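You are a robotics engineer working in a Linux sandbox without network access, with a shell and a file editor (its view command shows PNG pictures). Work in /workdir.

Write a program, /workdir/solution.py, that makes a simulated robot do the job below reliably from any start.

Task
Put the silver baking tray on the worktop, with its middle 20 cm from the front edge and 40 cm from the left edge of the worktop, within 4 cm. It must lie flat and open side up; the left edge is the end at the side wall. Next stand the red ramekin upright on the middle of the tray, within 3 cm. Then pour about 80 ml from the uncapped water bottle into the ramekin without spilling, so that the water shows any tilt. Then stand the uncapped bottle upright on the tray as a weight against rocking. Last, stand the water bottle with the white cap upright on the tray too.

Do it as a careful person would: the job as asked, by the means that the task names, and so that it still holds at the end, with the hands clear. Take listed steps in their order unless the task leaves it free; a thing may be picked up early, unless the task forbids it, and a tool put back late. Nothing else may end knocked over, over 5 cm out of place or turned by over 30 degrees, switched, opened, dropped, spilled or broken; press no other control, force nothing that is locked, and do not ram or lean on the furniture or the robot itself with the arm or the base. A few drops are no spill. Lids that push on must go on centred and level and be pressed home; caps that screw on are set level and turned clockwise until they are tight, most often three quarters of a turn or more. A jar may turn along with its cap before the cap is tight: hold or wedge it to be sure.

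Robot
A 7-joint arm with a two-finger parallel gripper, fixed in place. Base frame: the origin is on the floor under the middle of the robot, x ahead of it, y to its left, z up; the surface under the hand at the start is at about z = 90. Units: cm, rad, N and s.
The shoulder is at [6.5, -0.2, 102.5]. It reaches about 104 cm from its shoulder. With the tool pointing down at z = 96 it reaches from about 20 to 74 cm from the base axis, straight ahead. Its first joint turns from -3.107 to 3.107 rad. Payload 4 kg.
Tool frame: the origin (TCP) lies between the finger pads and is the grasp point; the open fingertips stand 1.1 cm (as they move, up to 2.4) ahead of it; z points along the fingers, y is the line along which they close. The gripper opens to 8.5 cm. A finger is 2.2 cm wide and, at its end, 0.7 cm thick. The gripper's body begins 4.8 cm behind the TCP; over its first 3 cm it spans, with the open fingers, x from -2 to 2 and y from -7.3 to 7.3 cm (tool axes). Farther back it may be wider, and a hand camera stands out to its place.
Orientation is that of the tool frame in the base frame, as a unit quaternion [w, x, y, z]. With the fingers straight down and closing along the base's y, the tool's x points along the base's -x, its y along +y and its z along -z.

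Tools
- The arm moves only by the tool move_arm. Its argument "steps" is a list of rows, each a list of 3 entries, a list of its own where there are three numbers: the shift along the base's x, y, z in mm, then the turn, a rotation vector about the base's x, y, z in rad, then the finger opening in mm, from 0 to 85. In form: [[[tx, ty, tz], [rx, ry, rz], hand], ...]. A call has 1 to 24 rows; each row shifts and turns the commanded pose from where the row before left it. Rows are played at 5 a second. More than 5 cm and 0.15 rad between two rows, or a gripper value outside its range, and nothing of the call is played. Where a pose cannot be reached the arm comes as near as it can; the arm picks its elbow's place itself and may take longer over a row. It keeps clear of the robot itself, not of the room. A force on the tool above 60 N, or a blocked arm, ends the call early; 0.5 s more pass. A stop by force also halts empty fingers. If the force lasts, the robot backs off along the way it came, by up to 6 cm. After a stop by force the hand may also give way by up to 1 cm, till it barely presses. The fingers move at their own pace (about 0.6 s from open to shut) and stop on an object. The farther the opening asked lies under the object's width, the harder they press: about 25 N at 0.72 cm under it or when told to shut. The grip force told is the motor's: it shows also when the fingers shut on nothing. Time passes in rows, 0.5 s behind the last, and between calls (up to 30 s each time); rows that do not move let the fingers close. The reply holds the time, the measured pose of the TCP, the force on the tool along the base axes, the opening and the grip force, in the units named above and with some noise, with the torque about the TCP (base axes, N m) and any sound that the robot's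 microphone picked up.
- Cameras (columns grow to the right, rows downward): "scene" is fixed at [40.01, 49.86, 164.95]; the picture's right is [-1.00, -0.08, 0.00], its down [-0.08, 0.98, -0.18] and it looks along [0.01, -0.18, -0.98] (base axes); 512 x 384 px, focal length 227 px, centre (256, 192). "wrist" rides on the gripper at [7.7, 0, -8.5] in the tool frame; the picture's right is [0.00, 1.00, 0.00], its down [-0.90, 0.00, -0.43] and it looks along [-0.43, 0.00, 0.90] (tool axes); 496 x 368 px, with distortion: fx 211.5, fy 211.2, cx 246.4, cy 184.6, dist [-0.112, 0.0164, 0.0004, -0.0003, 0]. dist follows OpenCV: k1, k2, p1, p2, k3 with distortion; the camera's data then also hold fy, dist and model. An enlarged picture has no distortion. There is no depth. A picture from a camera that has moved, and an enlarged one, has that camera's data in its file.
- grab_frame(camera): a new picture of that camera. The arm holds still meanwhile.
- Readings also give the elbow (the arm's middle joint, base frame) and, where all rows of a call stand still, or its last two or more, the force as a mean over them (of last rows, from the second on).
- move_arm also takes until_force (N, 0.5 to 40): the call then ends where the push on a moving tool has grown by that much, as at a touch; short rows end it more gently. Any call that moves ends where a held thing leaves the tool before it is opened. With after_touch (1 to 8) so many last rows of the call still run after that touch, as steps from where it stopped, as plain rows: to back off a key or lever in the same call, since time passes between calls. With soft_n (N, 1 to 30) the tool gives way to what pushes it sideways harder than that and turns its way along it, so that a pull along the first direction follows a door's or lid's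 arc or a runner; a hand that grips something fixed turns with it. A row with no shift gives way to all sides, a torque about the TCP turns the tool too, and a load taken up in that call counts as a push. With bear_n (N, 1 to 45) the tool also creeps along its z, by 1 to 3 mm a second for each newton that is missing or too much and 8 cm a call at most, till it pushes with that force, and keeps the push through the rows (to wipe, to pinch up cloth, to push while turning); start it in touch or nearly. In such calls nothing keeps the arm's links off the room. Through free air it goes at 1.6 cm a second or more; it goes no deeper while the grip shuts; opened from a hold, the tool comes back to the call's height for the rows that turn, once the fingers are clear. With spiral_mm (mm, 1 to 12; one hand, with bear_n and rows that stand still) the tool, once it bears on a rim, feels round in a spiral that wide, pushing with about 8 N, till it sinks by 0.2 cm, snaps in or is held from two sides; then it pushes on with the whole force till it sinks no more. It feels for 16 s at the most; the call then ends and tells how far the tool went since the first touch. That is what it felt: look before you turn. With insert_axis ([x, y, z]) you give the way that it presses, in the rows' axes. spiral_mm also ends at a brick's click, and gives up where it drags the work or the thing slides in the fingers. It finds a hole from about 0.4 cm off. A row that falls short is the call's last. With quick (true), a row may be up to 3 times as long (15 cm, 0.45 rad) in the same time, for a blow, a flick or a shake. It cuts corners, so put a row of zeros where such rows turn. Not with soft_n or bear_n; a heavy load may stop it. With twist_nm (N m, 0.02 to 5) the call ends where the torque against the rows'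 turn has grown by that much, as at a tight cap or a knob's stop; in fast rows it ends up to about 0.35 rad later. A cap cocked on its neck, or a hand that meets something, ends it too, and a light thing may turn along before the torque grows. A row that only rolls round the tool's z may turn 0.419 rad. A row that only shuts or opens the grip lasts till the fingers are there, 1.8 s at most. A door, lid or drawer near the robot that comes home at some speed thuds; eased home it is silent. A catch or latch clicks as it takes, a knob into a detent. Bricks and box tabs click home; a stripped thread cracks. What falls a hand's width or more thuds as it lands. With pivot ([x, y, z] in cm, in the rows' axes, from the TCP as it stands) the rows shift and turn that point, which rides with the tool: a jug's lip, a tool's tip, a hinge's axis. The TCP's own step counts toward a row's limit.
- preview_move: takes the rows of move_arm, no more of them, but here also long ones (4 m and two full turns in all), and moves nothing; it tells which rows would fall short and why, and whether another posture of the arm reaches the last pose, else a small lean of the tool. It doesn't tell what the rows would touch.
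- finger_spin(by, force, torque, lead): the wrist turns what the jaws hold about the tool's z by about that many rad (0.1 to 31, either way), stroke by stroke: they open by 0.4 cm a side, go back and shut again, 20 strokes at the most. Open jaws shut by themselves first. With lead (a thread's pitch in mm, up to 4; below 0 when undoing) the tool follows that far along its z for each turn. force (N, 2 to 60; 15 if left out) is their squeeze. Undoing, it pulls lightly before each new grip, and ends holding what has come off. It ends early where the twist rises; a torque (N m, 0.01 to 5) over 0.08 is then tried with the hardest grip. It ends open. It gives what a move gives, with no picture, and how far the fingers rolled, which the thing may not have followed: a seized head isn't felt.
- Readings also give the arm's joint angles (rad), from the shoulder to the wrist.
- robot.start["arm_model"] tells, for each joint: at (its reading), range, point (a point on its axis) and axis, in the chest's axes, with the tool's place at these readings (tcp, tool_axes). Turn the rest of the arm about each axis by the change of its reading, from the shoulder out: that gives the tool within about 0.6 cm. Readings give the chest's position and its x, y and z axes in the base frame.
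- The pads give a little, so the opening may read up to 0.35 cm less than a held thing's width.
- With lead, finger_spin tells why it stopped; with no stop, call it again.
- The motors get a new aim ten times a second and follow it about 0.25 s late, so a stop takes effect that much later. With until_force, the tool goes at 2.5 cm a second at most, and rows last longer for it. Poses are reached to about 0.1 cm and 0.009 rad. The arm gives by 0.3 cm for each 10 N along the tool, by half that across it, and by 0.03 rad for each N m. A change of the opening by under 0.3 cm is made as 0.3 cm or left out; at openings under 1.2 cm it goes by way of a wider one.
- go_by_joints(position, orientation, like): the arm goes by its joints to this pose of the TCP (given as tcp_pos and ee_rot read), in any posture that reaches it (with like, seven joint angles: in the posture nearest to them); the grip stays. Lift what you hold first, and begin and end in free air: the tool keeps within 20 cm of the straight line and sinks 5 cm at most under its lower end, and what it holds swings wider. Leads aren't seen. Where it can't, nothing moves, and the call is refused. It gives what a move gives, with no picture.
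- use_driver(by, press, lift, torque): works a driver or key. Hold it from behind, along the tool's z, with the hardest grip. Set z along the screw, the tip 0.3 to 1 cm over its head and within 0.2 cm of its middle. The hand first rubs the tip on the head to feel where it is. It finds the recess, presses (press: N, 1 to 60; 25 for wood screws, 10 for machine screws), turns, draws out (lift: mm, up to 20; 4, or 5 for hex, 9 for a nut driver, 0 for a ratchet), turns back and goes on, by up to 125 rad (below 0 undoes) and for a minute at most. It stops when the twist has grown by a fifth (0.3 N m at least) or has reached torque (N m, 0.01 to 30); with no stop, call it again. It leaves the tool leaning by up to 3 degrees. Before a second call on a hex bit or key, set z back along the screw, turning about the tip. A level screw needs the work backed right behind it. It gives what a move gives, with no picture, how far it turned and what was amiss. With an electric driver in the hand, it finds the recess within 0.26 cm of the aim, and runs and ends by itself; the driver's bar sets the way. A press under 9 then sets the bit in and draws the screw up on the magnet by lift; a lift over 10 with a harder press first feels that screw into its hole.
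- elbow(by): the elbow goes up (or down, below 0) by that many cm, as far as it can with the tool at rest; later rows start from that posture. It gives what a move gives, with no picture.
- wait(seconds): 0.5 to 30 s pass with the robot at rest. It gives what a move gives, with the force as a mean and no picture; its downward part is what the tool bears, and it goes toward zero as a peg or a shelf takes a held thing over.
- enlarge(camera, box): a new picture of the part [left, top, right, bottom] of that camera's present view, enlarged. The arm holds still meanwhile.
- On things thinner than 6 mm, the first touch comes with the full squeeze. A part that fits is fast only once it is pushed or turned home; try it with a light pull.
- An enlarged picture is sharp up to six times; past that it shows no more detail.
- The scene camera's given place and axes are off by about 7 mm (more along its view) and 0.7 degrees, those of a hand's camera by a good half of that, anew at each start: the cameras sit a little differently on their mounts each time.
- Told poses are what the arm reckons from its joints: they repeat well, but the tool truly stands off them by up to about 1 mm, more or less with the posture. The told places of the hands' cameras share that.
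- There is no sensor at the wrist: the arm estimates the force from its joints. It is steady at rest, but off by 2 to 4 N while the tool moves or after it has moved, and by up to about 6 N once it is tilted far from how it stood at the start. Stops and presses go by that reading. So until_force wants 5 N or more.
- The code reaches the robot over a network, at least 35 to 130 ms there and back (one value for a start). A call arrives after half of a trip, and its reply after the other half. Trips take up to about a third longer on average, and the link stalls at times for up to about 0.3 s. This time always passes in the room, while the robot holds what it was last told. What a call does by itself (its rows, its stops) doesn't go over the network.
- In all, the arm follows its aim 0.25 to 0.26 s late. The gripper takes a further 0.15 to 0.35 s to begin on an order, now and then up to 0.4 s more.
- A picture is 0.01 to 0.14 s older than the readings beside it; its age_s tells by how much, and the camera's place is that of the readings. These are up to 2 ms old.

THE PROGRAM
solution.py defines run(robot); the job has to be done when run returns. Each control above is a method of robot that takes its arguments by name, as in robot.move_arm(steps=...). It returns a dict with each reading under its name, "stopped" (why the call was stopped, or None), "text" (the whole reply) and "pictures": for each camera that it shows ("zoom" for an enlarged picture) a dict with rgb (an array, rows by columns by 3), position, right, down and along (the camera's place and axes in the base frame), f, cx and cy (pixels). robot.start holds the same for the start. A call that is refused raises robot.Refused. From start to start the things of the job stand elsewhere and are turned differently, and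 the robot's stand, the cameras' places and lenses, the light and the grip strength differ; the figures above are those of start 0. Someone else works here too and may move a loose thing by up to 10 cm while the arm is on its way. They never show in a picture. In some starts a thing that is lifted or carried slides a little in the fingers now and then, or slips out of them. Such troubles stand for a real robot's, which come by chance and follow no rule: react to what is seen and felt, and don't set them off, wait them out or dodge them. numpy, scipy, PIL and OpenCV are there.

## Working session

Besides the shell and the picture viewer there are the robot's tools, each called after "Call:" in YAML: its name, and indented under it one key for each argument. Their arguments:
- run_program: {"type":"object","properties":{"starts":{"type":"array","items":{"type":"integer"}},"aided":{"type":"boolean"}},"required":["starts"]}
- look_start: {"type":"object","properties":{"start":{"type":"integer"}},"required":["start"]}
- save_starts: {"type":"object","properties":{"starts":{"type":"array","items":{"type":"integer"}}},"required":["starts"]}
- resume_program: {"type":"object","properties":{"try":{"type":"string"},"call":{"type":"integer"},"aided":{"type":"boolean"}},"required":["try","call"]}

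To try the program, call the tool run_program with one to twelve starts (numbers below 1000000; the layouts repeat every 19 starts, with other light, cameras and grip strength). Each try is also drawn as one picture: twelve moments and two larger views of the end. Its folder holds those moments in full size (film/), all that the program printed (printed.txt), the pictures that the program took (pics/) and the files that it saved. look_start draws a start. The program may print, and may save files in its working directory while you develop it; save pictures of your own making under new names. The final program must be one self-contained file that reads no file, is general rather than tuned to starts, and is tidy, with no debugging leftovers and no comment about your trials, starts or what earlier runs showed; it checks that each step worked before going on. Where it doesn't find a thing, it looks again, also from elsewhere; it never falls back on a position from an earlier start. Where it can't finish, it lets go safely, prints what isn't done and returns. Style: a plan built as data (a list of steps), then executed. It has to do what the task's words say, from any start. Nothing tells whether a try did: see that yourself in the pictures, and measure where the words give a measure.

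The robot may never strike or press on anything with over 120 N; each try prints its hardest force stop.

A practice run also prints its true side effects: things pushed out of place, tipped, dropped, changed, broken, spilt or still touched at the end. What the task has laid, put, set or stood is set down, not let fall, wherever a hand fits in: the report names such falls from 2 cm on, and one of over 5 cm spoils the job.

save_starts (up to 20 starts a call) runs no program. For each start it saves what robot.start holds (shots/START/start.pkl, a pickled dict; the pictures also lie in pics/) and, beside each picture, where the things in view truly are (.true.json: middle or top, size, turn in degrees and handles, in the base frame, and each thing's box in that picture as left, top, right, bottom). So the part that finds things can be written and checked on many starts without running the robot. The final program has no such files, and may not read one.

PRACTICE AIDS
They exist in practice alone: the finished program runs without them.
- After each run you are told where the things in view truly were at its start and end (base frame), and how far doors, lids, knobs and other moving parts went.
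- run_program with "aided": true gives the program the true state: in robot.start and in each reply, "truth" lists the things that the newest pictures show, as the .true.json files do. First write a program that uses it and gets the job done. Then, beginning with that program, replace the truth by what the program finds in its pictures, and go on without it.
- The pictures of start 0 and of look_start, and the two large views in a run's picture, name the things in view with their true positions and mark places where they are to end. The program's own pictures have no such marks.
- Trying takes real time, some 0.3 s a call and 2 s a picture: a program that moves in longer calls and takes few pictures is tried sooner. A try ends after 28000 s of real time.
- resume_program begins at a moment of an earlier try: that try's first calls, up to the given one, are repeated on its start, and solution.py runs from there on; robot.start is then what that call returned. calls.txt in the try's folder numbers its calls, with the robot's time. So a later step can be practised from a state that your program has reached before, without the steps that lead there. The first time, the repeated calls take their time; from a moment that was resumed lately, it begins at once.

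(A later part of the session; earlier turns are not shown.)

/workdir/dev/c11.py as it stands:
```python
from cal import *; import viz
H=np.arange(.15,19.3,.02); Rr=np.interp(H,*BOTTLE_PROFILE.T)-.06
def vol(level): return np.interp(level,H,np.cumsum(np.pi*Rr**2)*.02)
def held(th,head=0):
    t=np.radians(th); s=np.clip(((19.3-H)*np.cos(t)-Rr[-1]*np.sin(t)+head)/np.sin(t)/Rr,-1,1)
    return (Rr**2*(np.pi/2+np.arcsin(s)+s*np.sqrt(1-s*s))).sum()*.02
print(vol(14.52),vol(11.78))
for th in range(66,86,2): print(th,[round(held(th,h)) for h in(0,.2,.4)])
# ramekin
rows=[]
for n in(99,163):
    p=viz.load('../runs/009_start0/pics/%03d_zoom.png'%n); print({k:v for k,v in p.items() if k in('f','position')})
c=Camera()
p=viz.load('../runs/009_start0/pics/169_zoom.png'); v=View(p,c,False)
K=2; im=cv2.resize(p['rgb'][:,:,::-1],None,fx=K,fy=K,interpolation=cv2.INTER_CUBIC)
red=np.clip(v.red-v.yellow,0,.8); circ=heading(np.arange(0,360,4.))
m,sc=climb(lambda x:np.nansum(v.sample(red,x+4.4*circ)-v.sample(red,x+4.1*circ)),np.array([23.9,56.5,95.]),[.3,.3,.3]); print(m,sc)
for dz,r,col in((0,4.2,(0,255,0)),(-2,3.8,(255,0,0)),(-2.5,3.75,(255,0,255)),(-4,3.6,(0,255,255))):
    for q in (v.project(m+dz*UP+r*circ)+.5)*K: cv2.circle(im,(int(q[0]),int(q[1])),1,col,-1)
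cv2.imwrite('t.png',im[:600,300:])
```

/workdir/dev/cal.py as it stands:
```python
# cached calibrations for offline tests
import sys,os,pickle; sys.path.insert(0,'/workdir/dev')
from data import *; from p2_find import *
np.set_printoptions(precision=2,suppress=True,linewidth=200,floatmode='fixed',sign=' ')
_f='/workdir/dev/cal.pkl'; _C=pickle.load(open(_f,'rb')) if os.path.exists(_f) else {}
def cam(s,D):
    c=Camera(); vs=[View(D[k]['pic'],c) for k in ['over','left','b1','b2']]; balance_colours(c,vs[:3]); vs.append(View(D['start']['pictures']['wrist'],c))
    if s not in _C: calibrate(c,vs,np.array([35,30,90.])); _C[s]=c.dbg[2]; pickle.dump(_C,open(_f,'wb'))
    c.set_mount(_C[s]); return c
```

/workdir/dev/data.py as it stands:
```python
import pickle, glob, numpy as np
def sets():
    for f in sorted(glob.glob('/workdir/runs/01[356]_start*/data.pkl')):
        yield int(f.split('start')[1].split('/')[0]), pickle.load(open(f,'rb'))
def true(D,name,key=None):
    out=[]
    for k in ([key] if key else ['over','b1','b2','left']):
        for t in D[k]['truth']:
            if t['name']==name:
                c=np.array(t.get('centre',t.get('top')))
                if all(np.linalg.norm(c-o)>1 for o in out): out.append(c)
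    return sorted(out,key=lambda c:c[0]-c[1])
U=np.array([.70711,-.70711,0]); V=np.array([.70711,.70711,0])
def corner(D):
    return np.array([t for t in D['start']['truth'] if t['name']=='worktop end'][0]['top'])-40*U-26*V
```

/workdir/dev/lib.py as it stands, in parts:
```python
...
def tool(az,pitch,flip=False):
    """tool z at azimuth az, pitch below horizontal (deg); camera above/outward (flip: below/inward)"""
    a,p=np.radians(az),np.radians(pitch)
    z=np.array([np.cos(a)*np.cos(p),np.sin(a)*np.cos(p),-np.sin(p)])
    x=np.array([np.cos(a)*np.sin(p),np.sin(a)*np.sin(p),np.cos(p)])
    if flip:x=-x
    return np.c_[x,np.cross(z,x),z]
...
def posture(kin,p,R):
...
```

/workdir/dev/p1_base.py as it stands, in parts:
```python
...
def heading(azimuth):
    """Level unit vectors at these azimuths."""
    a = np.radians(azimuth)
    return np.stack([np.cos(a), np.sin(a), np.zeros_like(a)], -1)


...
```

View /workdir/dev/t.png

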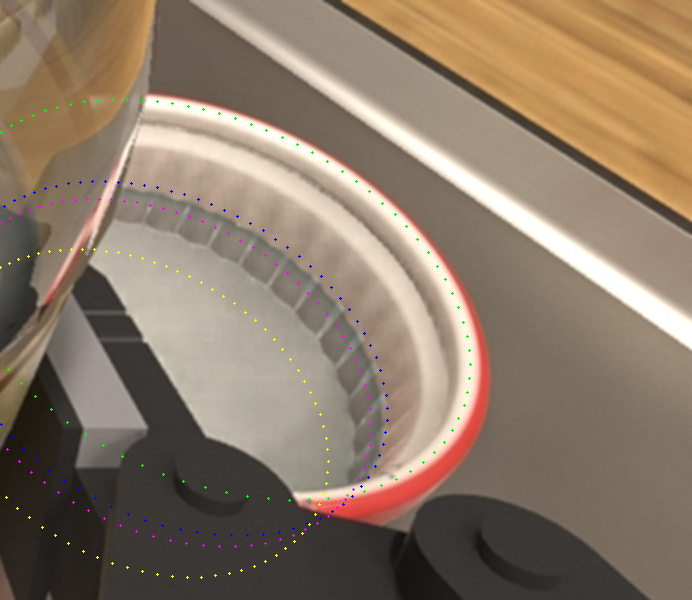

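```bash
cd /workdir/dev
cat > c12.py <<'E'
from cal import *; import lib
S=dict(sets())
for s in(38,43,46,45):
    D=S[s]; k=lib.Kin(D['start']); C=corner(D); B=true(D,'water bottle'); G=C+40*U+20*V
    if s==38: print(k.rng.T)
    for nm,p in(('open',B[0]),('capped',B[1]),('prepour',G+12*U-4*V),('BR',G+11.5*U+6*V),('FR',G+11.5*U-6*V),('L',G-11*U)):
        o=''
        for az in range(30,151,15):
            m=[]
            for back,z in((0,99),(13,101),(13,117)):
                q,e=lib.posture(k,np.r_[p[:2],z]-back*heading(float(az)),lib.tool(az,18)); mg=np.minimum(q-k.rng[:,0],k.rng[:,1]-q); m.append((mg.min() if e<.1 else -1,mg.argmin()+1))
            o+=' %3d:'%az+'/'.join('%s'%('--' if a<0 else '%d%s'%(min(9,a*10),'abcdefg'[b-1])) for a,b in m)
        print(s,'%-7s'%nm,np.round(p[:2]).astype(int),o)
E
python3 c12.py
```

```text
[[-3.05 -2.20 -3.05  0.03 -3.05 -2.04 -3.05]
 [ 3.05  2.20  3.05  2.53  3.05  2.04  3.05]]
38 open    [ 50  10]   30:--/--/1d  45:0d/0d/3d  60:2g/3g/3f  75:4g/4f/1f  90:4f/2f/0f 105:2f/0f/-- 120:0f/--/-- 135:--/--/-- 150:--/--/--
38 capped  [ 65  12]   30:1g/0d/3d  45:3g/3d/5d  60:5g/5g/5f  75:6f/4f/3f  90:4f/1f/0f 105:1f/--/-- 120:--/--/-- 135:--/--/-- 150:--/--/--
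38 prepour [ 30  45]   30:2g/1d/3d  45:0g/--/1d  60:--/--/0d  75:--/--/1d  90:1g/0d/3d 105:3g/3d/5f 120:4g/5f/3f 135:5f/3f/1f 150:3f/0f/--
38 BR      [ 36  53]   30:3g/2d/5d  45:1g/--/2d  60:--/--/0e  75:1g/--/2d  90:3g/2d/5d 105:5g/5g/6f 120:7f/5f/3f 135:4f/2f/0f 150:1f/--/--
38 FR      [ 28  44]   30:1g/1d/3d  45:--/--/1d  60:--/--/0d  75:--/--/0d  90:0d/--/2d 105:2g/3d/5f 120:4g/4g/3f 135:5f/3f/1f 150:3f/0f/--
38 L       [ 16  64]   30:7g/6f/5f  45:5g/4g/7d  60:2g/2d/4d  75:0g/--/2d  90:0g/0g/3d 105:3g/2d/4d 120:5g/5g/7f 135:7g/6f/5f 150:5f/3f/2f
43 open    [ 49  13]   30:--/--/0d  45:--/--/2d  60:2d/2d/4f  75:3g/4g/2f  90:4g/3f/0f 105:3f/0f/-- 120:1f/--/-- 135:--/--/-- 150:--/--/--
43 capped  [ 70  14]   30:2g/1d/3d  45:4g/4g/6d  60:6g/6g/6f  75:6f/4f/3f  90:4f/1f/-- 105:0f/--/-- 120:--/--/-- 135:--/--/-- 150:--/--/--
43 prepour [ 30  45]   30:2g/1d/3d  45:0g/--/1d  60:--/--/0d  75:--/--/1d  90:1g/0d/3d 105:3g/3d/5f 120:4g/5f/3f 135:5f/3f/1f 150:3f/0f/--
43 BR      [ 36  53]   30:3g/2d/5d  45:1g/--/2d  60:--/--/0e  75:1g/--/2d  90:3g/2d/5d 105:5g/5g/6f 120:7f/5f/3f 135:4f/2f/0f 150:1f/--/--
43 FR      [ 28  44]   30:1g/1d/3d  45:--/--/1d  60:--/--/0d  75:--/--/0d  90:0d/--/2d 105:2g/3d/5f 120:4g/4g/3f 135:5f/3f/1f 150:3f/0f/--
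43 L       [ 16  64]   30:7g/6f/5f  45:5g/4g/7d  60:2g/2d/4d  75:0g/--/2d  90:0g/0g/3d 105:3g/2d/4d 120:5g/5g/7f 135:7g/6f/5f 150:5f/3f/2f
46 open    [ 48   3]   30:--/--/2d  45:1d/2d/3f  60:3g/3g/2f  75:4g/3f/0f  90:3f/1f/-- 105:1f/--/-- 120:0f/--/-- 135:--/--/-- 150:--/--/--
46 capped  [ 67   0]   30:3g/2d/5d  45:5g/5g/6f  60:7f/5f/3f  75:4f/2f/0f  90:1f/--/-- 105:--/--/-- 120:--/--/-- 135:--/--/-- 150:--/--/--
46 prepour [ 30  31]   30:--/--/1d  45:--/--/0d  60:--/--/0d  75:--/--/1d  90:0d/0d/3f 105:2g/3g/2f 120:3g/3f/0f 135:4g/1f/-- 150:2f/--/--
46 BR      [ 36  39]   30:0d/--/1d  45:--/--/0d  60:--/--/0d  75:0d/--/2d  90:2g/2d/4d 105:4g/4g/3f 120:5g/3f/1f 135:3f/1f/-- 150:1f/--/--
46 FR      [ 28  30]   30:--/--/1d  45:--/--/0a  60:--/--/--  75:--/--/1d  90:--/0d/2f 105:1g/2g/1f 120:3g/3f/0f 135:3g/2f/-- 150:2f/0f/--
46 L       [ 16  50]   30:4g/4g/4f  45:2g/1d/4d  60:0g/--/1d  75:--/--/0d  90:--/--/0d 105:1g/0d/2d 120:3g/3d/5f 135:4g/5g/3f 150:5f/3f/1f
45 open    [ 50   8]   30:--/--/1d  45:0d/0d/3d  60:2g/3g/3f  75:4g/4f/1f  90:4f/2f/-- 105:2f/--/-- 120:0f/--/-- 135:--/--/-- 150:--/--/--
45 capped  [ 67  11]   30:2g/1d/3d  45:4g/4d/6d  60:6g/6g/5f  75:6f/4f/2f  90:3f/1f/-- 105:0f/--/-- 120:--/--/-- 135:--/--/-- 150:--/--/--
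45 prepour [ 33  42]   30:1d/--/2d  45:--/--/0d  60:--/--/0d  75:0d/--/1d  90:1g/1d/3d 105:3g/4g/4f 120:5g/4f/2f 135:4f/2f/0f 150:2f/--/--
45 BR      [ 40  49]   30:2g/1d/4d  45:0g/--/2d  60:--/--/1d  75:1g/0d/3d  90:3g/3d/5d 105:5g/5g/5f 120:6f/4f/2f 135:3f/1f/-- 150:1f/--/--
45 FR      [ 31  41]   30:0d/--/2d  45:--/--/0d  60:--/--/0d  75:--/--/1d  90:1d/0d/3d 105:3g/3g/4f 120:4g/4f/2f 135:4f/2f/0f 150:2f/--/--
45 L       [ 20  61]   30:6g/6g/6f  45:4g/3d/5d  60:1g/0d/3d  75:--/--/2d  90:1g/0d/2d 105:3g/2d/4d 120:5g/5g/6f 135:7g/5f/4f 150:5f/2f/1f
```

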